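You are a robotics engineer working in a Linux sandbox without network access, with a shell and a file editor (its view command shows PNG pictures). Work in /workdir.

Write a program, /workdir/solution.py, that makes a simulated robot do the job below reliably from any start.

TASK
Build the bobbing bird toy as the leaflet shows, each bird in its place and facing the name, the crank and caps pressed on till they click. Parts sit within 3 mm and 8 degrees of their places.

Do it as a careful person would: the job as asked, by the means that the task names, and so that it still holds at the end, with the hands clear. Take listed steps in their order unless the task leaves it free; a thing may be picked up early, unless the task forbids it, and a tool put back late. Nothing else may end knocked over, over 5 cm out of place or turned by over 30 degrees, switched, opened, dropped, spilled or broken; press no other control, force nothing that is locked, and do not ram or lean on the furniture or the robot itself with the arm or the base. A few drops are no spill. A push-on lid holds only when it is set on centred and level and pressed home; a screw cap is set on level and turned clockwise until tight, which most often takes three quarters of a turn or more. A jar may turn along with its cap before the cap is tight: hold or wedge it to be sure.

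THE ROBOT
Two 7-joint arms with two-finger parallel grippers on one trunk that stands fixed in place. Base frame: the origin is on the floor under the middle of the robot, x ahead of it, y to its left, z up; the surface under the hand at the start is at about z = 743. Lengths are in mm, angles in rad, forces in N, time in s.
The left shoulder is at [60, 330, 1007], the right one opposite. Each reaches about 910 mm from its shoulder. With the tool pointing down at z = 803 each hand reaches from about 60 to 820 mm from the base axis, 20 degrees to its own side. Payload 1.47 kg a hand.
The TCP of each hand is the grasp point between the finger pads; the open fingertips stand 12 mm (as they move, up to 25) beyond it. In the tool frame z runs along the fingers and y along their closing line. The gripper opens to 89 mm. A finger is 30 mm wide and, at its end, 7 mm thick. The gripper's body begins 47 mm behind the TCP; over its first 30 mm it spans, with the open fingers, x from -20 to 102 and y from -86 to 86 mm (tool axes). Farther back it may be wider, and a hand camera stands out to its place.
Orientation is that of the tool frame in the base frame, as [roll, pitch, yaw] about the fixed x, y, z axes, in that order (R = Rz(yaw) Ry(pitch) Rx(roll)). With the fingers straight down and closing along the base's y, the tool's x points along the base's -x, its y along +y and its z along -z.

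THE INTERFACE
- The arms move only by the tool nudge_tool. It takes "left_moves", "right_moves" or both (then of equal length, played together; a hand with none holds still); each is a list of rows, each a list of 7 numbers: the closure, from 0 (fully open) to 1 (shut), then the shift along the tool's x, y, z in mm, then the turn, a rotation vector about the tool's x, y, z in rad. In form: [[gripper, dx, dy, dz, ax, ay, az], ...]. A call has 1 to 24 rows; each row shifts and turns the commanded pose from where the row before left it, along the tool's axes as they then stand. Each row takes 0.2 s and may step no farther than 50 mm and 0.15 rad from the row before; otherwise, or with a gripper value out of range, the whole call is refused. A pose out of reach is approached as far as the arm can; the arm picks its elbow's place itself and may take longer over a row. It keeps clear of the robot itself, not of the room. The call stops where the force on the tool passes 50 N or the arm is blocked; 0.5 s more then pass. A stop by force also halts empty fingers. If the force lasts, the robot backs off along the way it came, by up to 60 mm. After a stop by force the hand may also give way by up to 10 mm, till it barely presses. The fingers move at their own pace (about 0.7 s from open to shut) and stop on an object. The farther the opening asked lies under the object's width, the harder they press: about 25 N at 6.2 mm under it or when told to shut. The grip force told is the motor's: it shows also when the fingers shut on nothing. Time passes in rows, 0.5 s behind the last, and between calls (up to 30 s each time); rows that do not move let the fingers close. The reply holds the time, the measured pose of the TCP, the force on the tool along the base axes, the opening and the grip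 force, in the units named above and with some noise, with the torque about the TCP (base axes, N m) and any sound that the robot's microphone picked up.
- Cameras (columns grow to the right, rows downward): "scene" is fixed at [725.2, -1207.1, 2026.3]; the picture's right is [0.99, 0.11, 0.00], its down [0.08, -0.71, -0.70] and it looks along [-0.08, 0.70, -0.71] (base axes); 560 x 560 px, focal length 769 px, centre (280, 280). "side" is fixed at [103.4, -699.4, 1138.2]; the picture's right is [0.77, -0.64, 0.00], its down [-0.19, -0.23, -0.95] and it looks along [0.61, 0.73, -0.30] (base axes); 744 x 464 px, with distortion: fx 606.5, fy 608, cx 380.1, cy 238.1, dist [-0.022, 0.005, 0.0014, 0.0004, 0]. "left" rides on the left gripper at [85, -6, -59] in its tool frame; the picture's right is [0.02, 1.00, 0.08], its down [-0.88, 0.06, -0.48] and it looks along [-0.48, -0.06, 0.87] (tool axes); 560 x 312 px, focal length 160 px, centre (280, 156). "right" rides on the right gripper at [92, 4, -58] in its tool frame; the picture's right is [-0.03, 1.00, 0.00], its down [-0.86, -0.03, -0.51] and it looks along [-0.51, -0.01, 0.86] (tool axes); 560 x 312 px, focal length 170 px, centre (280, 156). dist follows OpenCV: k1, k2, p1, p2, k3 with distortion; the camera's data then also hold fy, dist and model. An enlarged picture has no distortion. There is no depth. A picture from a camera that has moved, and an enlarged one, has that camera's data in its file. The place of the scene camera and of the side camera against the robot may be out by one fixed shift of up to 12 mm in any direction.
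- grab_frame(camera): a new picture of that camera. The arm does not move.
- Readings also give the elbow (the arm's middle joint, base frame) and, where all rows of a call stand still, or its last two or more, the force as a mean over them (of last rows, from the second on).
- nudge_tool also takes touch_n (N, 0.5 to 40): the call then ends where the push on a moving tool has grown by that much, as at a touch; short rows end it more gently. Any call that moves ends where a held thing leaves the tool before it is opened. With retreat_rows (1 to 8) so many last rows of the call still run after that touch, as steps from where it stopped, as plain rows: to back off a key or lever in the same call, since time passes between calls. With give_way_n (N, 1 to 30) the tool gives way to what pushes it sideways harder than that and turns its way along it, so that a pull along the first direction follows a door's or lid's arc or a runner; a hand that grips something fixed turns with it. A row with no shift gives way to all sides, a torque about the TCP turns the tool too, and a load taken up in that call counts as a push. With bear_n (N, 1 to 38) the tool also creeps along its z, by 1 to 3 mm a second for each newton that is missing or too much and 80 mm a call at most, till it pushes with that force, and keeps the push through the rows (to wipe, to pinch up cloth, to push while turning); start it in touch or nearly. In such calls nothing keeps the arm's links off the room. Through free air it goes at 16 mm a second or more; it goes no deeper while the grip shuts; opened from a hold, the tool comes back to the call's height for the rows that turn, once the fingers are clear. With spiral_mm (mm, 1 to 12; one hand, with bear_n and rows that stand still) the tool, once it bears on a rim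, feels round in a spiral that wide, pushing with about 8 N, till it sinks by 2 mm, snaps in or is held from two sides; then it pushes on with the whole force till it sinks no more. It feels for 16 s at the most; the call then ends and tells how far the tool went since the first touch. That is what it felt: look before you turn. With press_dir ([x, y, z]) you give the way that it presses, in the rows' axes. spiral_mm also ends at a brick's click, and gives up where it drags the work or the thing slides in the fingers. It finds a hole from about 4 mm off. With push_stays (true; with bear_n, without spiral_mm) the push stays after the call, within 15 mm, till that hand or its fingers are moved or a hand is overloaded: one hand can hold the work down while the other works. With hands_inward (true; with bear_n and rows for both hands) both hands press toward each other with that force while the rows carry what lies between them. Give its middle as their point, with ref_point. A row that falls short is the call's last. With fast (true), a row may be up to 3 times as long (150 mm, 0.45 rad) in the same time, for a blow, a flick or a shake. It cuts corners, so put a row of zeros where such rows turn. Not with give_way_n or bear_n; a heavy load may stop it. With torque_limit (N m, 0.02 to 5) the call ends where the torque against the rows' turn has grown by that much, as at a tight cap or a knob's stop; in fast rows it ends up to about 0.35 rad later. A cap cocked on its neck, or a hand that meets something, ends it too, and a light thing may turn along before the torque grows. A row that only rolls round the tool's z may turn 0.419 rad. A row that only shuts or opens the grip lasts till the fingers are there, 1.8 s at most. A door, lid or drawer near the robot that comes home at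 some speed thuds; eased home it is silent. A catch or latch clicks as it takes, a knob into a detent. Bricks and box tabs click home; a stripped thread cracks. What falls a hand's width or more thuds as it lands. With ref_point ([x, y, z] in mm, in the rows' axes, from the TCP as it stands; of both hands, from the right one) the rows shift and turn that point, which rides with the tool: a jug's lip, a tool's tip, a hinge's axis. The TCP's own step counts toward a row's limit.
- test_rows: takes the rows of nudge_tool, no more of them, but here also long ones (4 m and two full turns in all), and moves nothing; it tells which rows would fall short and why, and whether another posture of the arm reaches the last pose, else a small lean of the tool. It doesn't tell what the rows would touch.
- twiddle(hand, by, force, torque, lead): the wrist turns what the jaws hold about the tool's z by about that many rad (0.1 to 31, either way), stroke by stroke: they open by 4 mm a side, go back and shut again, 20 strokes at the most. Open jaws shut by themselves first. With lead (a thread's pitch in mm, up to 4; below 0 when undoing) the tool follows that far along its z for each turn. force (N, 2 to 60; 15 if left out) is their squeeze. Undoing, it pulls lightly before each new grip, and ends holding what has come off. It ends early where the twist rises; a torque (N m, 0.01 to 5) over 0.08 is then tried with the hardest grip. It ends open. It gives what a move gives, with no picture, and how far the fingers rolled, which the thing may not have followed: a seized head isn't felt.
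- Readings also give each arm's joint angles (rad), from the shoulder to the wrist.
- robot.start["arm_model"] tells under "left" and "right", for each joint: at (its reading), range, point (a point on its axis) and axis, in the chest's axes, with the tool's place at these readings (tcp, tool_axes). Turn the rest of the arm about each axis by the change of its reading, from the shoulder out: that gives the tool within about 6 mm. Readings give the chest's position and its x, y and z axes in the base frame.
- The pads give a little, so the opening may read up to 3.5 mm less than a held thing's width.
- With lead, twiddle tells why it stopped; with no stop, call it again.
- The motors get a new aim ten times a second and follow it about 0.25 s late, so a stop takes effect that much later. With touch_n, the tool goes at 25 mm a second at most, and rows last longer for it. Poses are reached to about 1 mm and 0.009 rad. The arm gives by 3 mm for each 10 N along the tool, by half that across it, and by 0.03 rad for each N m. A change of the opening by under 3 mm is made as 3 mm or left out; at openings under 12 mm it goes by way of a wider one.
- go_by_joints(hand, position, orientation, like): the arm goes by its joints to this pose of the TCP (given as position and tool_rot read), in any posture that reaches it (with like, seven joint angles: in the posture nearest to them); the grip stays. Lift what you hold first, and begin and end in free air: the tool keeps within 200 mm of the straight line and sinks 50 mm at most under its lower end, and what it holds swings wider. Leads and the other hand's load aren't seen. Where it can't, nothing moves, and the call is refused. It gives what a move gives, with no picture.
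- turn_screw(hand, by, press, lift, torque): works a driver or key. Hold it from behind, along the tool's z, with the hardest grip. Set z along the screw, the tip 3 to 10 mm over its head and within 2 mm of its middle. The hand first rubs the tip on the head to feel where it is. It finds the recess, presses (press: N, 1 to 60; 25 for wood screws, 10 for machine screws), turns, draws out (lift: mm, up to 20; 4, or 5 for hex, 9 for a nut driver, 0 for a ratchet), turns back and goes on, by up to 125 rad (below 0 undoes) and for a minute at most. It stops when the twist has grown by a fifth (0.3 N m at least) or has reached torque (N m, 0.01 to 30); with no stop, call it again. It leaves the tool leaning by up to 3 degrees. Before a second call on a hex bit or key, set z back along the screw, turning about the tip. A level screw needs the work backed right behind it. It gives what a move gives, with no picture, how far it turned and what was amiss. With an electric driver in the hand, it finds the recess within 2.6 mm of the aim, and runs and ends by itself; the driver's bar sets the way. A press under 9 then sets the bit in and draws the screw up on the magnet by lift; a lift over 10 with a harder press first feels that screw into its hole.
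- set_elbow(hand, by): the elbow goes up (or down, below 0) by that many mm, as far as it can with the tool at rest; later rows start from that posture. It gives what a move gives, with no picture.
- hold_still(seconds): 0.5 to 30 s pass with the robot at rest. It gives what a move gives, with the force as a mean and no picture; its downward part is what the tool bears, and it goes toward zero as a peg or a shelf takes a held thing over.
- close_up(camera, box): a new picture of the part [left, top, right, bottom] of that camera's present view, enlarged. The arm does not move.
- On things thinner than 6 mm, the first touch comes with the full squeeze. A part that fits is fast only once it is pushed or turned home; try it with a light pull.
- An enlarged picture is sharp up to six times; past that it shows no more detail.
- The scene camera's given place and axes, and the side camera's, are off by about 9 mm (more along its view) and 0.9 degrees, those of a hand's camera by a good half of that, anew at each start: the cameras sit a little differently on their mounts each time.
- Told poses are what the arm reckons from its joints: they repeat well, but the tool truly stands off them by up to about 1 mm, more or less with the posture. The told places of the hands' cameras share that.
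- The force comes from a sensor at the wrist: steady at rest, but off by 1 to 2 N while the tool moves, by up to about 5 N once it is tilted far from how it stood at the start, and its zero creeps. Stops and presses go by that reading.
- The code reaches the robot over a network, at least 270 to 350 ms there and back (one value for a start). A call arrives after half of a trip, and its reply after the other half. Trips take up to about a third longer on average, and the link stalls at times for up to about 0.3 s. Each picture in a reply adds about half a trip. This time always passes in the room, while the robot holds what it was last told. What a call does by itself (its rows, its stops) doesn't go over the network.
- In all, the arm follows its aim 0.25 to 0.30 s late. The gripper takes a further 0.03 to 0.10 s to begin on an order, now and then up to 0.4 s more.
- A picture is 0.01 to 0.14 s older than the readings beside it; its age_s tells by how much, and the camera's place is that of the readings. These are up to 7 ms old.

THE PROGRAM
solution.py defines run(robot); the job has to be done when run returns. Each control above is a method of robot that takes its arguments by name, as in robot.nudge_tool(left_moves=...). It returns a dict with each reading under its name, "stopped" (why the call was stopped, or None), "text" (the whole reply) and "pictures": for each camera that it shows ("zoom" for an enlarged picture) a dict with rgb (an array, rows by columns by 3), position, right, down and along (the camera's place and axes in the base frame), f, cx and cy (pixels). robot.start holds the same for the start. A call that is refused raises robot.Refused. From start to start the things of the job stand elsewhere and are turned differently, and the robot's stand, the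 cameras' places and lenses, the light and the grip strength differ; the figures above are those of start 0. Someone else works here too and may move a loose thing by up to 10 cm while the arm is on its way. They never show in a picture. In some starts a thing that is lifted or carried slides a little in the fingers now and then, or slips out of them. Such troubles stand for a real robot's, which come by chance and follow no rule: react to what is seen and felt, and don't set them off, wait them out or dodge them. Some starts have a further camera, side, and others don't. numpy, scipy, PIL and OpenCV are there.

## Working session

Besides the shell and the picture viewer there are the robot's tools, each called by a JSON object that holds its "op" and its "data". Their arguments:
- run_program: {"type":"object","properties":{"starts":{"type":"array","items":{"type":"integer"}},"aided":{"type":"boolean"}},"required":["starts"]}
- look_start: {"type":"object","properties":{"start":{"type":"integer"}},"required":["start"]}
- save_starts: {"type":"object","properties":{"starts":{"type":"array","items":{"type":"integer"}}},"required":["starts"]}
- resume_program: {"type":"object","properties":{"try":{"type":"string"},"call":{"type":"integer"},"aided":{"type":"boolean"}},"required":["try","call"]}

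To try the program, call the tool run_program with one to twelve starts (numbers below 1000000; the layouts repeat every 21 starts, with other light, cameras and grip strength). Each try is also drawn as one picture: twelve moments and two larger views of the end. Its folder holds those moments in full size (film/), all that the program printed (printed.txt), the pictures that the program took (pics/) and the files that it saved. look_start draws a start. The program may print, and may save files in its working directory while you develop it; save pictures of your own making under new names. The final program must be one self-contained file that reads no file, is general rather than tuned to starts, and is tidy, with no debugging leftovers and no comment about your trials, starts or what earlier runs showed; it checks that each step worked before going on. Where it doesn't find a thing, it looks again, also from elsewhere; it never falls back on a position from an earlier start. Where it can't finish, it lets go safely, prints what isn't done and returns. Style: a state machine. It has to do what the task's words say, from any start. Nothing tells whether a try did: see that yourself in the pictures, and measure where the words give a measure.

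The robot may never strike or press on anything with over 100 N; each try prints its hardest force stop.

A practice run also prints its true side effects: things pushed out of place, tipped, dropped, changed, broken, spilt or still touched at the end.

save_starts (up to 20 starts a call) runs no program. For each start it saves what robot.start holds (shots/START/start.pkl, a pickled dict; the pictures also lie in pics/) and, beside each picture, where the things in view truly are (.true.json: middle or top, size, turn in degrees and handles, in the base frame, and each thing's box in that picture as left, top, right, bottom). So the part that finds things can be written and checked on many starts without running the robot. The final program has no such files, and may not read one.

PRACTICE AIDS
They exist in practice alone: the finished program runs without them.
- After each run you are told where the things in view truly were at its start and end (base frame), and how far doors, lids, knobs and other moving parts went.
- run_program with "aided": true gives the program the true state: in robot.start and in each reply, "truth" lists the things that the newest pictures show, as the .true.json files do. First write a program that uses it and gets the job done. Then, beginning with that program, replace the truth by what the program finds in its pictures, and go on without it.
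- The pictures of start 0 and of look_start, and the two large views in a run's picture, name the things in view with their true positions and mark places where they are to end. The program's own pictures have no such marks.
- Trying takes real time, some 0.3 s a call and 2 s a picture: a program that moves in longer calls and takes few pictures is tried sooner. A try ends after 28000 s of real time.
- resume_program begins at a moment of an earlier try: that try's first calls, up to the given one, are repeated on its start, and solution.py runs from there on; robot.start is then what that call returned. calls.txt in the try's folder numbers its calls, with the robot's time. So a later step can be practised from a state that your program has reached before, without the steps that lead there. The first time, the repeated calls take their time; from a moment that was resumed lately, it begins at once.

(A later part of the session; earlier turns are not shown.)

```bash
cd /workdir && cat src/e_arm.py src/f_bench.py
```

```text
# --------------------------------------------------------------------------- arms

UPPER_ARM, UPPER_BEND, FOREARM, FOREARM_BEND = 297.7, 0.1773, 351.2, 0.2225
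WRIST_OFFSET, TOOL_LENGTH, WIDEST_GAP = 76.0, 247.0, 88.9
JOINT_GIVE = np.array([0.3, 0.7, 1.7, 1.3, 0.3, 0.6, 3.0]) / 1e6  # rad for each N mm


def solve_joints(shoulder, tool):
    """Joint angles (elbow up, signs of the right arm) for tool poses, and how awkward each is.

    The strain is 0 well inside the arm's range and above 1 where the pose should not be asked for.
    """
    axis, x_axis = tool[..., :3, 2], tool[..., :3, 0]
    flange = tool[..., :3, 3] - TOOL_LENGTH * axis - shoulder
    hinge = unit(np.cross(Z, flange))
    for _ in range(8):
        out = unit(np.cross(axis, hinge))
        wrist = flange - WRIST_OFFSET * out
        span = np.clip(norm(wrist), 100, UPPER_ARM + FOREARM - 0.1)
        slope = angle_between(Z, wrist)
        lean = slope - np.arccos((UPPER_ARM ** 2 + span ** 2 - FOREARM ** 2) / (2 * UPPER_ARM * span)) - UPPER_BEND
        dip = slope + np.arccos((FOREARM ** 2 + span ** 2 - UPPER_ARM ** 2) / (2 * FOREARM * span)) + FOREARM_BEND
        ahead = unit(wrist * [1, 1, 0])
        side = np.cross(Z, ahead)
        forearm = np.sin(dip)[..., None] * ahead + np.cos(dip)[..., None] * Z
        bend = np.cross(forearm, axis)
        sign = np.where(dot(bend, side) < 0, -1, 1)
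        hinge, last_hinge = unit(bend) * sign[..., None], hinge
    swivel = np.arctan2(dot(np.cross(side, hinge), forearm), dot(side, hinge))
    nod = sign * angle_between(forearm, axis)
    roll = np.arctan2(dot(np.cross(out, x_axis), axis), dot(out, x_axis))
    joints = np.stack([np.arctan2(ahead[..., 1], ahead[..., 0]), lean, 0 * lean, dip - lean, swivel, nod, roll], -1)
    strain = np.max([0 * lean, (norm(wrist) - 590) / 48, (300 - norm(wrist[..., :2])) / 100, (0.6 - abs(nod)) / 0.35,
                     (abs(swivel) - 1.1) / 0.35, (abs(roll) - 2.7) / 0.32, (-nod - 1.2) / 0.3,
                     norm(hinge - last_hinge) / 0.01], axis=0)
    return joints, strain


def arm_places(shoulder, joints):
    """The tool's pose at some joint angles, and balls (middle, radius) that enclose the arm."""
    upper = shift(*shoulder) @ turn(Z * joints[0]) @ turn(Y * joints[1]) @ turn(Z * joints[2]) @ shift(52.5, 0, 293)
    fore = upper @ turn(Y * joints[3]) @ shift(-77.5, 0, 342.5) @ turn(Z * joints[4])
    tool = fore @ turn(Y * joints[5]) @ shift(-WRIST_OFFSET, 0, TOOL_LENGTH) @ turn(Z * (joints[6] + np.pi))
    balls = [(*upper[:3, 3], 100), (*fore[:3, 3], 75)]
    balls += [(*apply(fore, (0, 0, -back)), 70) for back in (70, 140, 210, 280)]
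    balls += [(*apply(tool, (0, 0, -back)), 55) for back in (120, 165, 210, 255)]
    balls += [(*apply(tool, middle), 45) for middle in ((0, 0, -5), (0, 50, -60), (0, -50, -60), (85, 0, -75))]
    return tool, np.array(balls)


def fingertip(gap):
    """How far the fingertips stand beyond the TCP at an opening."""
    return np.sqrt(55.0 ** 2 - (gap / 2 - 9) ** 2) - 29.9


def hand_bulk(gap, mount):
    """The gripper at an opening, with its camera, in the tool's axes."""
    tip, half, solids = fingertip(gap), gap / 2, []
    for side in (-1, 1):
        for width, ys, zs in ((16, (0, 7), (-42, 0)), (13, (5, 12), (-42, -11)), (16, (1, 20), (-56, -38))):
            solids.append(box((-width, width), side * (half + np.array(ys)), tip + np.array(zs)))
        links = [(half + 4, tip - 46), (half + 20, tip - 42), (half + 34, tip - 56), (64 + half / 2, -50 - half / 4),
                 (64 + half / 2, -64 - half / 4), (50, -100), (15, -80)]
        solids.append(Solid([(x, side * y, z) for x in (-16, 16) for y, z in links]))
    solids.append(Solid([(a * x, b * y, z) for a in (-1, 1) for b in (-1, 1)
                         for x, y, z in ((20, 55, -36), (38, 52, -125), (38, 40, -150))]))
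    solids += [box((-64, -30), (-22, 22), (-140, -78)), lathe([(55, -150), (55, -200)], None, sides=8)]
    camera = box((-15, 15), (-15, 15), (-28, 4)).moved(mount)
    root = box((25, 40), (-8, 8), (-135, -112))
    solids += [camera, Solid(np.vstack([root.corners, (camera.corners + 2 * camera.centre) / 3]))]
    return Bulk(solids)


def straight_way(start, goal, count):
    """Evenly spaced poses that lead from one pose to another."""
    change = inv(start) @ goal
    return [start @ shift(*change[:3, 3] * share) @ turn(rotvec(change) * share)
            for share in np.arange(1, count + 1) / count]


def play(ways, **options):
    """One call that takes one hand, or both, through poses: a row for each."""
    moves = {}
    for arm, way in ways.items():
        changes = inv(np.array([arm.aim, *way[:-1]])) @ way
        rows = np.c_[np.full(len(way), arm.closure), changes[:, :3, 3], rotvec(changes)]
        moves[arm.side + "_moves"] = rows.tolist()
    reply = next(iter(ways)).robot.nudge_tool(**moves, **options)
    for arm, way in ways.items():
        arm.note(reply)
        if arm.stopped:
            passed = [pose for pair in zip([arm.aim, *way], way) for pose in straight_way(*pair, 30)]
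            arm.aim = min(passed, key=lambda pose: np.sum(((pose - arm.pose) * [50, 50, 50, 1]) ** 2))
        else:
            arm.aim = way[-1]
        if norm(arm.force) < 4 and norm((arm.aim - arm.pose)[:3, 3]) > 6:
            LOG("AIM LOST", (arm.aim - arm.pose)[:3, 3])
            arm.aim = arm.pose


class Trouble(Exception):
    """A step did not go as it should."""


class Arm:
    """One arm, with its gripper and its camera. pose is where the tool is, aim where it is told to be."""

    def __init__(self, robot, side):
        start = robot.start
        self.robot, self.side, self.sign = robot, side, 1 if side == "left" else -1
        self.mirror = np.array([-self.sign, 1] * 3 + [-self.sign])
        self.shoulder = np.add(start["chest position"], start["arm_model"][side]["point"][0])
        self.lens = Picture(start["pictures"][side], camera_pose(start["pictures"][side]))
        self.closure, self.load, self.mat_tint, self.clicks = 0.0, None, 0.0, 0
        self.mishaps = []  # tool poses at which something went wrong
        self.note(start)
        self.aim = self.pose
        self.told_mount = inv(self.pose) @ self.lens.pose
        self.set_mount(self.told_mount)

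    def set_mount(self, mount):
        self.mount, self.hands = mount, {}

    def hand(self, gap):
        """The gripper's bulk at an opening, and points all over it."""
        gap = int(np.clip(round(gap), 0, WIDEST_GAP))
        if gap not in self.hands:
            bulk = hand_bulk(gap, self.mount)
            points = [solid.corners for solid in bulk.solids]
            for solid in bulk.solids:
                skin, normals = solid.skin_samples(5.5)
                points += [np.array(solid.edge_samples(8))[:, :3], solid.skin_samples(20)[0],
                           skin[(skin[:, 2] > -85) & (normals[:, 2] > -0.2)]]
            points = np.vstack(points)
            self.hands[gap] = bulk, points[bulk.distance(points) > -0.5]
        return self.hands[gap]

    def outer_points(self):
        """Points all over the gripper as it is now and over what it holds, in the tool's axes."""
        held = [apply(self.load.in_hand, self.load.shape.skin)] if self.load else []
        return np.vstack([self.hand(self.gap)[1], *held])

    def view_from(self, tool):
        """A stand-in for the picture from a tool pose, to tell what would be in view."""
        view = copy.copy(self.lens)
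        view.pose, view.screens = tool @ self.mount, [(self.hand(self.gap)[0], tool)]
        if self.load:
            view.screens.append((self.load.shape, tool @ self.load.in_hand))
        return view

    def note(self, reply):
        self.pose = shift(*reply[self.side + "_position"])
        self.pose[:3, :3] = Rotation.from_euler("xyz", reply[self.side + "_tool_rot"]).as_matrix()
        self.joints = np.array(reply[self.side + "_joint angles"]) * self.mirror
        self.force, self.gap = np.array(reply[self.side + "_ft_force"]), reply[self.side + "_finger_gap"]
        self.stopped = reply["stopped"]
        self.clicks += any(sound in str(reply.get("heard")) for sound in ("snap", "click"))
        if self.load:
            self.load.pose = self.pose @ self.load.in_hand

    def strain(self, poses):
        return solve_joints(self.shoulder, poses)[1]

    def raised(self, pose, level):
        """A pose lifted to at least some height, and drawn toward the shoulder if it is then too far."""
        pose = shift(0, 0, max(level - pose[2, 3], 0)) @ pose
        inward = unit((self.shoulder - pose[:3, 3]) * [1, 1, 0])
        choices = np.array([shift(*inward * step) @ pose for step in range(0, 150, 5)])
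        return choices[np.argmin(np.maximum(self.strain(choices), 1))]

    def pushing(self, pose, point, force):
        """The aim that keeps the tool in a pose although the arm gives as it pushes on a point."""
        tool, contact = arm_places(self.shoulder, self.joints)[0], apply(inv(pose), point)
        levers = [apply(arm_places(self.shoulder, self.joints + step)[0], contact) - apply(tool, contact)
                  for step in np.eye(7) / 1e4]
        bent = arm_places(self.shoulder, self.joints + JOINT_GIVE * 1e4 * (levers @ force))[0]
        give = 0.15 * (force + pose[:3, 2] * (pose[:3, 2] @ force))
        twist = 3e-5 * np.cross(point - pose[:3, 3], force)
        return nudged(pose @ inv(tool) @ bent, [*give, *twist], (0, 0, 0))

    def glide(self, *goals, pace=30.0, **options):
        """Moves in straight lines through some poses, by so many mm a row."""
        way = []
        for start, goal in zip((self.aim, *goals), goals):
            change = inv(start) @ goal
            way += straight_way(start, goal, int(max(norm(change[:3, 3]) / pace, norm(rotvec(change)) / 0.1)) + 1)
        for first in range(0, len(way), 24):
            play({self: way[first:first + 24]}, **options)
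            if self.stopped:
                break

    def move_to(self, *goals, **options):
        """Glides through free air."""
        self.glide(*goals, **options)
        if self.stopped:
            raise Trouble("the %s hand was stopped: %s" % (self.side, self.stopped))

    def settle_at(self, goal, point, way):
        """Goes to a pose and trims it till a point that rides with the tool is true across a way."""
        aim = goal
        for allowed in (0.45, 0.55, 0.7, np.inf):
            self.move_to(aim, pace=10)
            error = point - apply(self.pose @ inv(goal), point)
            error -= way * (way @ error)
            LOG("settle", error, 1000 * rotvec(goal @ inv(self.pose)))
            if norm(error) < allowed:
                break
            aim = shift(*0.8 * error) @ aim

    def rock(self, pose, point, way, radius, twist):
        """Bears lightly on a point and circles and twists round it, so that a part caught on a rim slips in."""
        bearing, across = self.pushing(pose, point, 4 * way), radius * unit(np.cross(way, X + Y + Z))
        shares = np.minimum(4 * np.sin(np.linspace(0, np.pi, 17)) ** 2, 1)
        play({self: [shift(*apply(turn(way * (0.8 * row + 2 * radius)), share * across))
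                     @ turn(way * twist * share * np.sin(row * np.pi / 8), point) @ bearing
                     for row, share in enumerate(shares)]})

    def swing_to(self, goal, splits=2):
        """Goes by the joints; a swing that is refused as too wide is made in halves."""
        joints = solve_joints(self.shoulder, goal)[0]
        angles = Rotation.from_matrix(goal[:3, :3]).as_euler("xyz")
        try:
            self.note(self.robot.go_by_joints(hand=self.side, position=goal[:3, 3].tolist(),
                                              orientation=angles.tolist(), like=(joints * self.mirror).tolist()))
            self.aim = self.pose if self.stopped else goal
        except self.robot.Refused as refusal:
            if not splits:
                raise Trouble("the %s arm: %s" % (self.side, refusal)) from refusal
            self.swing_to(arm_places(self.shoulder, (self.joints + joints) / 2)[0], splits - 1)
            self.swing_to(goal, splits - 1)
        if self.stopped:
            raise Trouble("the %s hand was stopped: %s" % (self.side, self.stopped))

    def set_gap(self, gap):
        self.closure = float(np.clip(1 - gap / WIDEST_GAP, 0, 1))
        play({self: [self.aim] * 2})

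    def look(self, points, detail=0.0):
        """A picture of the part of the view that holds some points, with at least so many pixels a mm."""
        lens, camera = self.lens, self.pose @ self.mount
        local = apply(inv(camera), points)
        pixels = lens.centre + 0.5 + lens.f * local[:, :2] / np.maximum(local[:, 2:], 20)
        low, high = np.clip([pixels.min(0), pixels.max(0)], 0, lens.size)
        zoom = np.clip(detail * np.median(local[:, 2]) / lens.f, 1, 6)
        tiles = np.maximum(np.ceil((high - low) * zoom / lens.size - 0.1), 1).astype(int)
        tile = lens.size / np.clip(np.min(tiles * lens.size / np.maximum(high - low, 1)), tiles.max(), 6)
        corner = np.clip((low + high - tiles * tile) / 2, 0, np.maximum(lens.size - tiles * tile, 0))
        shots = []
        for row, column in np.ndindex(tiles[1], tiles[0]):
            left_top = corner + tile * (column, row)
            box_ = np.minimum([left_top, left_top + tile], lens.size).ravel().tolist()
            shots.append(self.robot.close_up(camera=self.side, box=box_)["pictures"]["zoom"])
        rows = [np.hstack([shot["rgb"] for shot in shots[k:k + tiles[0]]]) for k in range(0, len(shots), tiles[0])]
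        tool = camera_pose(shots[0]) @ inv(self.told_mount)
        return Picture({**shots[0], "rgb": np.vstack(rows)}, tool @ self.mount,
                       [(self.hand(self.gap)[0], tool)], self.mat_tint)


# --------------------------------------------------------------------------- the bench

WORK_PLACE = np.array([640.0, 0.0, 752.0])  # before the robot, a board's thickness above the table
HARDEST_PRESS = 41.0


class Terrain:
    """A height map, by the millimetre, of all that a hand has to stay above."""

    ORIGIN, SIZE = np.array([100, -850]), np.array([1000, 1700])

    def __init__(self, heights, bodies):
        self.heights, self.grown = np.float32(heights + np.zeros(self.SIZE, np.float32)), {}
        for bulk, pose in bodies:
            for solid in bulk.solids:
                corners, planes = apply(pose, solid.corners)[:, :2] - self.ORIGIN, solid.planes @ inv(pose)
                low, high = np.clip([corners.min(0), corners.max(0) + 1], 0, self.SIZE).astype(int)
                x, y = np.ogrid[low[0]:high[0], low[1]:high[1]]
                top, bottom = 1e6, -1e6
                for a, b, c, d in planes:
                    level = -(a * (x + self.ORIGIN[0]) + b * (y + self.ORIGIN[1]) + d) / (c + 1e-9)
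                    top, bottom = (np.minimum(top, level), bottom) if c > -1e-9 else (top, np.maximum(bottom, level))
                self.heights[x, y] = np.maximum(self.heights[x, y], np.where(top >= bottom, top, 0))

    def height(self, points, margin=0):
        """The greatest height within a margin (mm) round each point."""
        if margin not in self.grown:
            disc = cv2.getStructuringElement(cv2.MORPH_ELLIPSE, (2 * margin + 1, 2 * margin + 1))
            self.grown[margin] = cv2.dilate(self.heights, disc)
        cells = np.clip((points[..., :2] + (0.5 - self.ORIGIN)).astype(int), 0, self.SIZE - 1)
        return self.grown[margin][cells[..., 0], cells[..., 1]]

    def room(self, points, margin):
        """How far the lowest of some points stays above it."""
        return (points[..., 2] - self.height(points, margin)).min(-1)


def surroundings(scale, leeway):
    """The room that is left to the leaflet behind the board and to whatever stands beside it."""
    depth = BOARD_HALF[0] * scale + 24 - leeway
    leaflet = [(depth + x, y, z) for y in (-260, 290) for x, z in ((0, -20), (0, 0), (143, 270), (290, 270))]
    heap = [(64 + 3 * leeway, -20), (64 + 3 * leeway, 2 * leeway), (44 + 3 * leeway, 31 + 2 * leeway)]
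    return Bulk([Solid(leaflet), lathe(heap, None, -76, -450, 12), box((-250, 400), (-900, -530), (-20, 300)),
                 box((-900, 400), (555, 1000), (-20, 1500)), box((depth + 158, 600), (-900, 900), (-20, 1500))])


def ball_points(centre, radius):
    return centre + radius * unit([p for p in itertools.product((-1, 0, 1), repeat=3) if any(p)])


class Bench:
    """Both arms and what is known of the things before them; moves the hands about safely."""

    def __init__(self, robot):
        self.arms = [Arm(robot, "left"), Arm(robot, "right")]
        self.chance = np.random.default_rng(0)
        self.parts = []
        self.cramped = False  # whether the hands have to make do with less leeway
        self.set_board(shift(*WORK_PLACE), 1.0, unknown_height=115)

    def set_board(self, pose, scale, unknown_height=0.0):
        """Notes where the board lies; until the parts are found, anything up to some height may be on it."""
        self.board, self.scale, self.fixtures = pose, scale, fixtures_shape(scale)
        slab = Bulk([box(*np.outer(BOARD_HALF * scale, (-1, 1)), (-20, 0))])
        self.floor = Terrain(pose[2, 3] - BOARD_THICKNESS * scale, [(slab, pose)])
        self.grounds = [Terrain(self.floor.heights + unknown_height, [(surroundings(scale, leeway), pose)]).heights
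                        for leeway in (12, 0)]

    def other(self, arm):
        return self.arms[1 - self.arms.index(arm)]

    def bodies(self, but=()):
        """The shapes and poses of the board's fixtures and of the parts whose places are known."""
        parts = [part for part in self.parts if part.pose is not None and part not in but]
        return [(self.fixtures, self.board)] + [(part.shape, part.pose) for part in parts]

    def terrain(self, but=()):
        return Terrain(self.grounds[self.cramped], self.bodies([*but, *(arm.load for arm in self.arms)]))

    def elbow_room(self, arm, joints, other_joints):
        """The least distance between the two arms."""
        mine, theirs = arm_places(arm.shoulder, joints)[1], arm_places(self.other(arm).shoulder, other_joints)[1]
        return np.min(norm(mine[:, None, :3] - theirs[:, :3]) - mine[:, 3:] - theirs[:, 3])

    def travel(self, arm, goal, make_room=True):
        """Takes a hand to a pose: up as far as needed, across by the joints, and down."""
        terrain, other, points = self.terrain(), self.other(arm), arm.outer_points()
        for level in np.arange(min(arm.pose[2, 3], goal[2, 3]), self.board[2, 3] + 480, 20):
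            start, end = arm.raised(arm.pose, level), arm.raised(goal, level)
            now, first, last = solve_joints(arm.shoulder, np.array([arm.pose, start, end]))[0]
            way = np.linspace(arm.joints + wrap(first - now), last, 25)
            tools = np.array([arm_places(arm.shoulder, joints)[0] for joints in way])
            if terrain.room(apply(tools, points), 12).min() > 12:
                break
        else:
            raise Trouble("no free way for the %s hand" % arm.side)
        crowded = min(self.elbow_room(arm, joints, other.joints) for joints in way[::2]) < 10
        if crowded and make_room:
            self.rest(other)
        if start[2, 3] > arm.pose[2, 3] + 1:
            arm.move_to(start)
        arm.swing_to(end)
        if end[2, 3] > goal[2, 3] + 1:
            arm.move_to(goal, pace=10, touch_n=10)

    def resting_pose(self, arm):
        """Out of the other hand's way, with the camera toward the board."""
        place = (430, self.board[1, 3] / 2 + 320 * arm.sign, self.board[2, 3] + 300)
        return frames(place, unit((-0.7, 0.7 * arm.sign, 0)), -Z) @ turn(-0.3 * Y)

    def rest(self, arm):
        if norm(arm.pose[:3, 3] - self.resting_pose(arm)[:3, 3]) > 20:
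            self.travel(arm, self.resting_pose(arm), make_room=False)

    def viewpoints(self, arm, points, distance, count, tries=2500):
        """Some tool poses from which the camera sees the points past the fingers, each from another side."""
        axis = unit(np.c_[self.chance.uniform(-0.5, 0.5, (tries, 2)), -np.ones(tries)])
        tools = frames(0.0, unit(np.cross(axis, self.chance.normal(size=(tries, 3)))), axis)
        top, bottom = -np.arctan(arm.lens.centre[1] / arm.lens.f), 0.2
        aims = self.chance.normal((0, (top + bottom) / 2), (0.2, 0.08), (tries, 2))
        aims = apply(arm.mount, distance * unit(np.c_[np.tan(aims), np.ones(tries)]))
        tools[:, :3, 3] = points.mean(0) - np.einsum("nij,nj->ni", tools[:, :3, :3], aims)
        tools = tools[arm.strain(tools) < 0.8]
        tools = tools[self.terrain().room(apply(tools, arm.hand(arm.gap)[1][::4]), 12) > 30]
        if not len(tools):
            raise Trouble("the %s hand finds no place to look from" % arm.side)
        cameras = tools @ arm.mount
        local, rays = apply(inv(cameras), points), unit(points - cameras[:, None, :3, 3])
        rise = np.arctan2(local[..., 1], local[..., 2])
        worth = (rise > top) * (rise < bottom) * np.clip(-3 * rays[..., 2] - 1.3, 0.01, 1)
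        novelty, chosen = np.full(worth.shape, 2.0), []
        for _ in range(count):
            k = np.argmax(np.sum(worth * novelty, axis=1) * (1 + 0.1 * rays[..., 2].mean(1)))
            apart = norm(rays - rays[k]) + norm(tools[:, None, :3, 2] - tools[k, :3, 2])
            novelty = np.minimum(novelty, apart + 2 * (1 - worth[k]))
            chosen.append(k)
        rolls = solve_joints(arm.shoulder, tools[chosen])[0][:, 6]
        return tools[chosen][np.argsort(rolls * np.sign(rolls.mean() - arm.joints[6]))]

    def vantage(self, arm, tool, parts, points):
        """A tool pose with a free way to a given one, from which neither hand nor load hides some parts and points."""
        terrain, bulk, tools = self.terrain(), apply(tool, arm.outer_points()), [tool]
        for rise, aside in itertools.product((0, 30), grid((-90, 90), (-90, 90), 30)):
            pose, way = shift(*aside + rise * Z) @ tool, np.linspace(0 * aside, aside, 9)[:, None] + rise * Z
            if terrain.room(bulk + way, 10).min() > 10 and arm.strain(pose) <= max(arm.strain(tool), 1):
                tools.append(pose)

        def worth(pose):
            view = arm.view_from(pose)
            shares = [exposure(view, part.shape, part.pose, self.bodies([part, arm.load])) for part in parts]
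            shares.append(view.shows(points, self.bodies([*parts, arm.load])).mean() ** 2)
            return np.sum(np.sqrt(shares)) - norm((pose - tool)[:3, 3]) / 200

        return max(tools, key=worth)

    def look(self, arm, points, detail=0.0):
        picture, other = arm.look(points, detail), self.other(arm)
        picture.screens.append((other.hand(other.gap)[0], other.pose))
        return picture

    def look_at(self, arm, shape, pose, margin=12):
        return self.look(arm, np.vstack([apply(pose, shape.corners) + step for step in ball_points(0, margin)]))

    def look_round(self, centre, radius, count, detail=1.6):
        """Pictures of a place from several sides, by the nearer of the empty hands."""
        arm = min(self.arms, key=lambda arm: (bool(arm.load), norm(centre - arm.shoulder)))
        points, pictures = ball_points(centre, radius), []
        self.rest(self.other(arm))
        arm.set_gap(WIDEST_GAP)
        for pose in self.viewpoints(arm, points, 110 + 1.4 * radius, count):
            self.travel(arm, pose)
            pictures.append(self.look(arm, points, detail))
        return pictures


def press_home(pushes, travel):
    """Pushes harder step by step till something clicks, and eases off again.

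    Each push is an arm, a point and a way. The first one presses, and may go so many mm; a second holds against it.
    """
    anchors, (presser, _, inward) = {arm: arm.pose for arm, _, _ in pushes}, pushes[0]
    clicks, sideways = presser.clicks, np.zeros(3)
    for force in range(8, 70, 5):
        play({arm: straight_way(arm.aim, arm.pushing(anchors[arm], point, force * way + sideways), 3)
              for arm, point, way in pushes})
        gone = sum((arm.pose - anchors[arm])[:3, 3] @ way for arm, _, way in pushes)
        felt = -presser.force @ inward
        LOG("press", force, felt, gone, *[(arm.pose - anchors[arm])[:3, 3] for arm in anchors])
        if presser.clicks > clicks or presser.stopped or felt > HARDEST_PRESS or gone > travel:
            break
        if len(pushes) == 1:
            sideways += 0.6 * (presser.force + felt * inward)
    play({arm: straight_way(arm.aim, arm.pose, 5) for arm in anchors})
```

```bash
cd /workdir && cat src/a_geom.py src/b_shape.py src/c_parts.py
```

```text
import copy
import itertools
from collections import Counter, namedtuple
from enum import Enum, auto

import cv2
import numpy as np
from scipy.optimize import least_squares, linprog
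from scipy.spatial import ConvexHull
from scipy.spatial.transform import Rotation

# --------------------------------------------------------------------------- geometry

X, Y, Z = np.eye(3)


def unit(v):
    v = np.asarray(v, float)
    return v / np.maximum(np.linalg.norm(v, axis=-1, keepdims=True), 1e-12)


def norm(v):
    return np.linalg.norm(v, axis=-1)


def dot(a, b):
    return np.einsum("...i,...i", a, b)


def shift(x=0.0, y=0.0, z=0.0):
    T = np.eye(4)
    T[:3, 3] = x, y, z
    return T


def turn(rotvec, about=(0, 0, 0)):
    """The rigid motion that turns by a rotation vector about a point."""
    T = np.eye(4)
    T[:3, :3] = cv2.Rodrigues(np.asarray(rotvec, float))[0]
    T[:3, 3] = about - T[:3, :3] @ about
    return T


def frames(origin, x_axis, z_axis):
    """Poses (one or many) from their origin and their x and z axes."""
    origin, x_axis, z_axis = np.broadcast_arrays(origin, x_axis, z_axis)
    T = np.zeros(origin.shape[:-1] + (4, 4))
    T[..., :3, :] = np.stack([x_axis, np.cross(z_axis, x_axis), z_axis, origin], -1)
    T[..., 3, 3] = 1
    return T


def inv(T):
    return np.linalg.inv(T)


def apply(T, points):
    """Points moved by a pose, or by each of many poses."""
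    origin = T[:3, 3] if T.ndim == 2 else T[..., None, :3, 3]
    return np.asarray(points, float) @ np.swapaxes(T[..., :3, :3], -1, -2) + origin


def rotvec(T):
    return Rotation.from_matrix(T[..., :3, :3]).as_rotvec()


def angle_between(a, b):
    return np.arccos(np.clip(dot(unit(a), unit(b)), -1, 1))


def wrap(angle):
    return (angle + np.pi) % (2 * np.pi) - np.pi


def swing(a, b):
    """The rotation vector of the shortest turn from direction a to direction b."""
    axis = np.cross(a, b)
    if norm(axis) < 1e-9:
        axis = np.cross(a, X if abs(a[0]) < 0.9 else Y)
    return unit(axis) * angle_between(a, b)


# --------------------------------------------------------------------------- shapes


class Solid:
    """A convex piece of a part: the hull of some corners, in one paint."""

    def __init__(self, corners, paint=None):
        self.corners = np.asarray(corners, float)
        self.paint = paint
        self.hull = ConvexHull(self.corners)
        self.planes = np.unique(self.hull.equations.round(4), axis=0)
        self.centre = (self.corners.min(0) + self.corners.max(0)) / 2
        self.radius = norm(self.corners - self.centre).max()

    def moved(self, T):
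        return Solid(apply(T, self.corners), self.paint)

    def distance(self, points):
        """How far points lie outside the solid, at least; below 0 inside."""
        return (points @ self.planes[:, :3].T + self.planes[:, 3]).max(-1)

    def hides(self, points, eye, margin):
        rays, towards = points - eye, self.centre - eye
        hidden = towards @ towards - (rays @ towards) ** 2 / dot(rays, rays) < (self.radius + 2 * abs(margin)) ** 2
        if hidden.any():
            slope = rays[hidden] @ self.planes[:, :3].T + 1e-12
            cut = (margin - self.planes[:, :3] @ eye - self.planes[:, 3]) / slope
            enter, leave = np.where(slope < 0, cut, 0).max(1), np.where(slope > 0, cut, 1).min(1, initial=1)
            hidden[hidden] = (0 < enter) & (enter < leave)
        return hidden

    def edge_samples(self, step):
        """Rows of point, direction, the normals of both faces and the length stood for."""
        rows, hull = [], self.hull
        for face, neighbours in enumerate(hull.neighbors):
            for corner, other in enumerate(neighbours):
                first, second = hull.equations[face, :3], hull.equations[other, :3]
                if other > face and first @ second < 0.9999:
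                    a, b = self.corners[np.delete(hull.simplices[face], corner)]
                    rows += line_samples(a, b, first, second, step)
        return rows

    def skin_samples(self, step):
        """Points spread over the faces, with the faces' normals."""
        triangles = self.corners[self.hull.simplices]
        areas = norm(np.cross(triangles[:, 1] - triangles[:, 0], triangles[:, 2] - triangles[:, 0])) / 2
        count = int(areas.sum() / step ** 2) + 1
        k = np.arange(count) + 0.5
        face = np.searchsorted(np.cumsum(areas), k * areas.sum() / count)
        u, v = np.sqrt(k * 0.7548777 % 1), k * 0.5698403 % 1
        points = np.einsum("nk,nkd->nd", np.c_[1 - u, u * (1 - v), u * v], triangles[face])
        return points, self.hull.equations[face, :3]


def line_samples(a, b, first, second, step):
    length = np.linalg.norm(b - a)
    count = max(int(round(length / step)), 1)
    return [[*(a + (b - a) * (k + 0.5) / count), *((b - a) / length), *first, *second, length / count]
            for k in range(count)]


def box(xs, ys, zs, paint=None):
    return Solid(list(itertools.product(xs, ys, zs)), paint)


def ring(radius, z, x=0.0, y=0.0, sides=32):
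    angles = (np.arange(sides) + 0.5) * 2 * np.pi / sides
    return np.c_[x + radius * np.cos(angles), y + radius * np.sin(angles), np.full(sides, z)]


def lathe(profile, paint, x=0.0, y=0.0, sides=32):
    """A turned piece round an upright axis, from pairs of radius and height."""
    return Solid(np.vstack([ring(radius, z, x, y, sides) for radius, z in profile]), paint)


class Bulk:
    """The room that some solids take up."""

    def __init__(self, solids):
        self.solids = solids
        corners = np.vstack([solid.corners for solid in solids])
        self.corners = corners[ConvexHull(corners).vertices]
        self.centre = (corners.min(0) + corners.max(0)) / 2
        self.radius = norm(corners - self.centre).max()

    def distance(self, points, but=None):
        distances = [solid.distance(points) for solid in self.solids if solid is not but]
        return np.min(distances + [np.full(points.shape[:-1], 1e3)], axis=0)

    def hides(self, points, eye, margin):
        """Whether a solid, grown by a margin, lies between each point and the eye."""
        hidden = norm(np.cross(unit(points - eye), self.centre - eye)) < self.radius + 2 * abs(margin)
        if hidden.any():
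            hidden[hidden] = np.any([solid.hides(points[hidden], eye, margin) for solid in self.solids], axis=0)
        return hidden


class Shape(Bulk):
    """A form to be seen: convex solids, and the rims of holes as (corners, normal of the face)."""

    def __init__(self, solids, rims=(), step=2.0, scale=1.0):
        solids = [Solid(solid.corners * scale, solid.paint) for solid in solids]
        rims = [(loop * scale, normal) for loop, normal in rims]
        super().__init__(solids)
        edges, skin, normals, paints = [], [], [], []
        for solid in solids:
            edges.append(self.open_edges(solid, step))
            points, facing = solid.skin_samples(1.5 * step)
            outside = self.distance(points, solid) > 0.1
            skin.append(points[outside])
            normals.append(facing[outside])
            paints += [solid.paint] * outside.sum()
        for loop, normal in rims:
            for a, b in zip(loop, np.roll(loop, 1, 0)):
                edges.append(line_samples(a, b, normal, np.zeros(3), step))
        edges = np.vstack(edges)
        self.points, self.tangents, self.first, self.second = np.split(edges[:, :12], 4, axis=1)
        self.lengths, self.aspects = edges[:, 12], {}
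        self.skin, self.normals, self.paints = np.vstack(skin), np.vstack(normals), np.array(paints)

    def open_edges(self, solid, step):
        """A solid's edges that are not buried; where it joins another, that one's face carries on."""
        rows = np.array(solid.edge_samples(step))
        rows = rows[self.distance(rows[:, :3], solid) > -0.1]
        points, faces = rows[:, :3], (rows[:, 6:9].copy(), rows[:, 9:12].copy())
        for column, (joint, face) in ((6, faces), (9, faces[::-1])):
            cosine = dot(face, joint)[:, None]
            within = points - 0.4 * unit(face - joint * cosine) + 0.05 * joint
            beyond = points + 0.4 * unit(joint - face * cosine)
            for other in self.solids:
                if other is not solid:
                    buried = other.distance(within) < 0
                    nearest = (beyond[buried] @ other.planes[:, :3].T + other.planes[:, 3]).argmax(1)
                    rows[buried, column:column + 3] = other.planes[nearest, :3]
        return rows

    def seen_edges(self, eye):
        """The edge samples that show from an eye (in the part's axes), and their weights."""
        first, second = dot(self.first, eye - self.points) > 0, dot(self.second, eye - self.points) > 0
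        outline = first != second
        crease = first & second & (dot(self.first, self.second) < 0.6)
        index = np.flatnonzero(outline | crease)
        index = index[~self.hides(self.points[index], eye, -0.15)]
        return index, np.where(outline[index], 1.0, 0.4)

    def edges_toward(self, eye):
        """As seen_edges, but from about that direction, and remembered."""
        direction = tuple(np.round(6 * unit(eye - self.centre)))
        if direction not in self.aspects:
            self.aspects[direction] = self.seen_edges(self.centre + 300 * unit(direction))
        return self.aspects[direction]


# --------------------------------------------------------------------------- the kit
# Sizes in mm; the whole kit may be some percent larger or smaller, which is measured.
# Toy axes: x along the frame toward the crank, y from the name toward the pins, z up.

BOARD_HALF, BOARD_THICKNESS = np.array([156.1, 351.4]), 11.5
POST_INNER, POST_OUTER, POST_HALF, POST_TOP = 76.14, 89.88, 29.28, 69.8
PIN_X, PIN_Y, PIN_TOP = 82.95, 19.5, 98.3
SHAFT_RADIUS, SHAFT_Z, SHOULDER, STUB_END = 5.75, 44.05, 94.64, 103.44
CAM_PITCH, CAM_RADIUS, CAM_THROW = 48.82, 15.31, 2.92
CAM_PHASES = np.radians([90, 210, 330])
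DECK_HALF, DECK_HEIGHT = np.array([92.5, 27.1]), 17.2
CRANK_RADIUS, CRANK_THICKNESS = 19.44, 12.68
CAP_RADIUS, CAP_HEIGHT = 8.74, 19.3
ROD_HALF, ROD_LENGTH = 4.89, 58.4
BIRD_HALF, SOCKET_DEPTH = 11.35, 11.0
DECK_Z, CAP_Z, ROD_Z = 70.3, 88.3, 60.4  # their undersides in the toy; a rod's at half stroke


def frame_shape(scale):
    plate = [(1.4, 1.4, 1.45), (0, 1.4, 2.85), (1.4, 0, 2.85), (0, 1.4, 14.2), (1.4, 0, 14.2), (1.4, 1.4, 15.6)]
    solids = [Solid([(a * (97.36 - dx), b * (41.26 - dy), z)
                     for a in (-1, 1) for b in (-1, 1) for dx, dy, z in plate], "wood")]
    prong = [(POST_HALF, 15.6), (POST_HALF, POST_TOP), (8.64, POST_TOP), (6.31, 64.4), (6.31, 15.6)]
    for end in (-1, 1):
        xs = (end * POST_INNER, end * POST_OUTER)
        solids.append(box(xs, (-8, 8), (15.6, SHAFT_Z - SHAFT_RADIUS), "wood"))
        solids += [Solid([(x, side * y, z) for x in xs for y, z in prong], "wood") for side in (-1, 1)]
        solids.append(lathe([(3.9, POST_TOP), (3.9, PIN_TOP - 1.3), (2.6, PIN_TOP)], "pale", end * PIN_X, PIN_Y, 20))
    return Shape(solids, (), 3.0, scale)


def shaft_shape(scale):
    """Along z, the stub for the crank at its upper end."""
    solids = [lathe([(4.75, -95.64), (SHAFT_RADIUS, -SHOULDER), (SHAFT_RADIUS, SHOULDER)], "pale", sides=20),
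              lathe([(3.68, SHOULDER), (3.68, STUB_END - 1), (2.68, STUB_END)], "pale", sides=16)]
    solids += [lathe([(9.4, end * 69.81), (9.4, end * 74.27)], "dark", sides=24) for end in (-1, 1)]
    for z, phase in zip((-CAM_PITCH, 0, CAM_PITCH), CAM_PHASES):
        solids.append(lathe([(CAM_RADIUS, z - 6.65), (CAM_RADIUS, z + 6.65)], "red",
                            CAM_THROW * np.cos(phase), CAM_THROW * np.sin(phase)))
    return Shape(solids, (), 2.5, scale)


def deck_shape(scale):
    rims = []
    for z, normal in ((0, -Z), (DECK_HEIGHT, Z)):
        rims += [(ring(5.26 * 2 ** 0.5, z, x, 0, 4), normal) for x in (-CAM_PITCH, 0, CAM_PITCH)]
        rims += [(ring(4.22, z, x, PIN_Y, 20), normal) for x in (-PIN_X, PIN_X)]
    return Shape([box(*np.outer(DECK_HALF, (-1, 1)), (0, DECK_HEIGHT), "dark")], rims, 2.0, scale)


def crank_shape(scale):
    """The hole faces -z; the knob stands toward -y."""
    radius, thick = CRANK_RADIUS, CRANK_THICKNESS
    solids = [lathe([(radius - 1, 0), (radius, 1), (radius, thick - 1), (radius - 1, thick)], "dark", sides=48),
              lathe([(2.9, thick), (3.1, 16.5)], "red", 0, -12.6, 16),
              lathe([(3.1, 16.5), (4.77, 19.8), (4.77, 26.9), (3.6, 28.1)], "red", 0, -12.6, 20)]
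    return Shape(solids, [(ring(4.3, 0, sides=16), -Z)], 1.5, scale)


def cap_shape(scale):
    profile = [(CAP_RADIUS, 0), (CAP_RADIUS, 11.65), (7.4, 15.5), (3, CAP_HEIGHT)]
    return Shape([lathe(profile, "brown")], [(ring(4.2, 0, sides=16), -Z)], 1.0, scale)


def rod_shape(scale):
    wide, narrow = ROD_HALF * 2 ** 0.5, (ROD_HALF - 1.16) * 2 ** 0.5
    profile = [(narrow, 0), (wide, 1.17), (wide, ROD_LENGTH - 1.17), (narrow, ROD_LENGTH)]
    return Shape([lathe(profile, "pale", sides=4)], (), 1.2, scale)


def bird_shape(scale, paint):
    """The beak points along -y. Sections are given as place, height, half width and half height."""
    def loft(sections, colour):
        angles = np.arange(10) * np.pi / 5
        rings = [np.c_[a * np.sin(angles), np.full(10, y), z + b * np.cos(angles)] for y, z, a, b in sections]
        return [Solid(np.vstack(pair), colour) for pair in zip(rings, rings[1:])]

    body = [(-25.4, 38.97, 1.96, 2.0), (-23.95, 38.75, 5.6, 6.4), (-18.4, 37.87, 8.67, 10.0), (-11.9, 33.36, 10.7, 15.6),
            (-4.2, 28.4, 11.93, 17.38), (6.0, 26.36, 11.5, 12.8), (15.4, 26.2, 8.7, 10.06), (23.35, 30.37, 5.28, 4.34)]
    beak, tail = [(-34.16, 38.93, 0.4, 0.4), body[0]], [body[-1], (38.93, 40.05, 6.58, 1.74)]
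    socket = lathe([(10.13, 0), (10.13, 14.25)], paint, sides=24)
    return Shape(loft(beak, "wood") + loft(body, paint) + loft(tail, "brown") + [socket], (), 1.5, scale)


def mat_shape(scale):
    corners = np.array([(-1, -1, 0), (1, -1, 0), (1, 1, 0), (-1, 1, 0)]) * [*(BOARD_HALF - 2.5), 0]
    return Shape([Solid(np.vstack([corners, (0, 0, -1)]), "mat")], (), 8.0, scale)


def fixtures_shape(scale):
    """What is built onto the board (x away from the robot): rod block, shaft rests, crank tray, pegs."""
    solids = [box((58.7, 87.7), (170, 312), (0, 15.6), "wood"), box((-87, -48), (-212, -190), (0, 7), "wood")]
    for y in (-84.5, 85.5):
        solids += [box(xs, (y - 4.8, y + 4.8), (0, top), "wood")
                   for xs, top in (((73.7, 102.8), 17.5), ((73.7, 81.2), 25), ((95.3, 102.8), 25))]
    solids += [box((54, 63), (y - 4.5, y + 4.5), (0, 6), "wood") for y in (-176, -239, -302.5)]
    return Shape(solids, (), 2.5, scale)



# How each paint differs from the mat in log(red / green) and log(green / blue), and how widely that varies.
TINTS = {"green": (-0.09, 0.40, 0.07, 0.14), "red": (0.74, 0.0, 0.15, 0.18), "pale": (0.20, 0.09, 0.06, 0.08),
         "brown": (0.45, 0.18, 0.11, 0.15), "dark": (0.35, 0.0, 0.09, 0.11), "wood": (0.34, 0.28, 0.10, 0.15)}
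BIRD_NAMES = {"red": "red bird", "pale": "white bird", "green": "green bird"}


def spins(axis, count, about=(0, 0, 0)):
    return np.array([turn(axis * 2 * np.pi * k / count, np.asarray(about, float)) for k in range(count)])


class Part:
    """One part of the kit: its form, the ways it can lie, where it is and where it belongs."""

    def __init__(self, kind, scale, paint=None):
        self.kind, self.name = kind, BIRD_NAMES.get(paint, kind)
        self.pose = self.in_hand = self.taken = None  # in the room; in the tool, as seen and as first gripped
        self.twins = np.eye(4)[None]
        if kind == "frame":
            self.shape, self.paint, self.undersides = frame_shape(scale), "wood", [-Z]
        elif kind == "camshaft":
            self.shape, self.paint, self.undersides = shaft_shape(scale), "red", [-Y, X, Y, -X]
        elif kind == "crank":
            self.shape, self.paint = crank_shape(scale), "dark"
            self.undersides = [-Y, -Z, unit((0, 0.5, 0.87)), X, -X, Y]
        elif kind == "deck":
            self.shape, self.paint, self.undersides = deck_shape(scale), "dark", [-Z, -Y, Y]
            self.twins = spins(Y, 2, self.shape.centre)
        elif kind == "cap":
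            self.shape, self.paint, self.undersides = cap_shape(scale), "brown", [-Z, X, Z]
            self.twins = spins(Z, 24)
        elif kind == "rod":
            self.shape, self.paint, self.undersides = rod_shape(scale), "pale", [-Z, X]
            self.twins = (spins(Y, 2, self.shape.centre)[:, None] @ spins(Z, 4)).reshape(-1, 4, 4)
        else:
            self.shape, self.paint, self.undersides = bird_shape(scale, paint), paint, [-Z, X, -X]

    def lying(self, underside):
        """Its distinct poses on that side, with its middle over the origin."""
        pose = turn(swing(underside, -Z))
        middle = apply(pose, self.shape.centre)
        pose = shift(-middle[0], -middle[1], -apply(pose, self.shape.corners)[:, 2].min()) @ pose
        alike = np.sum(self.twins[:, :3, :3] @ underside @ underside > 0.999)
        return headings(pose, np.arange(0, 360 / alike, 5 if self.shape.radius > 60 else 15))
```

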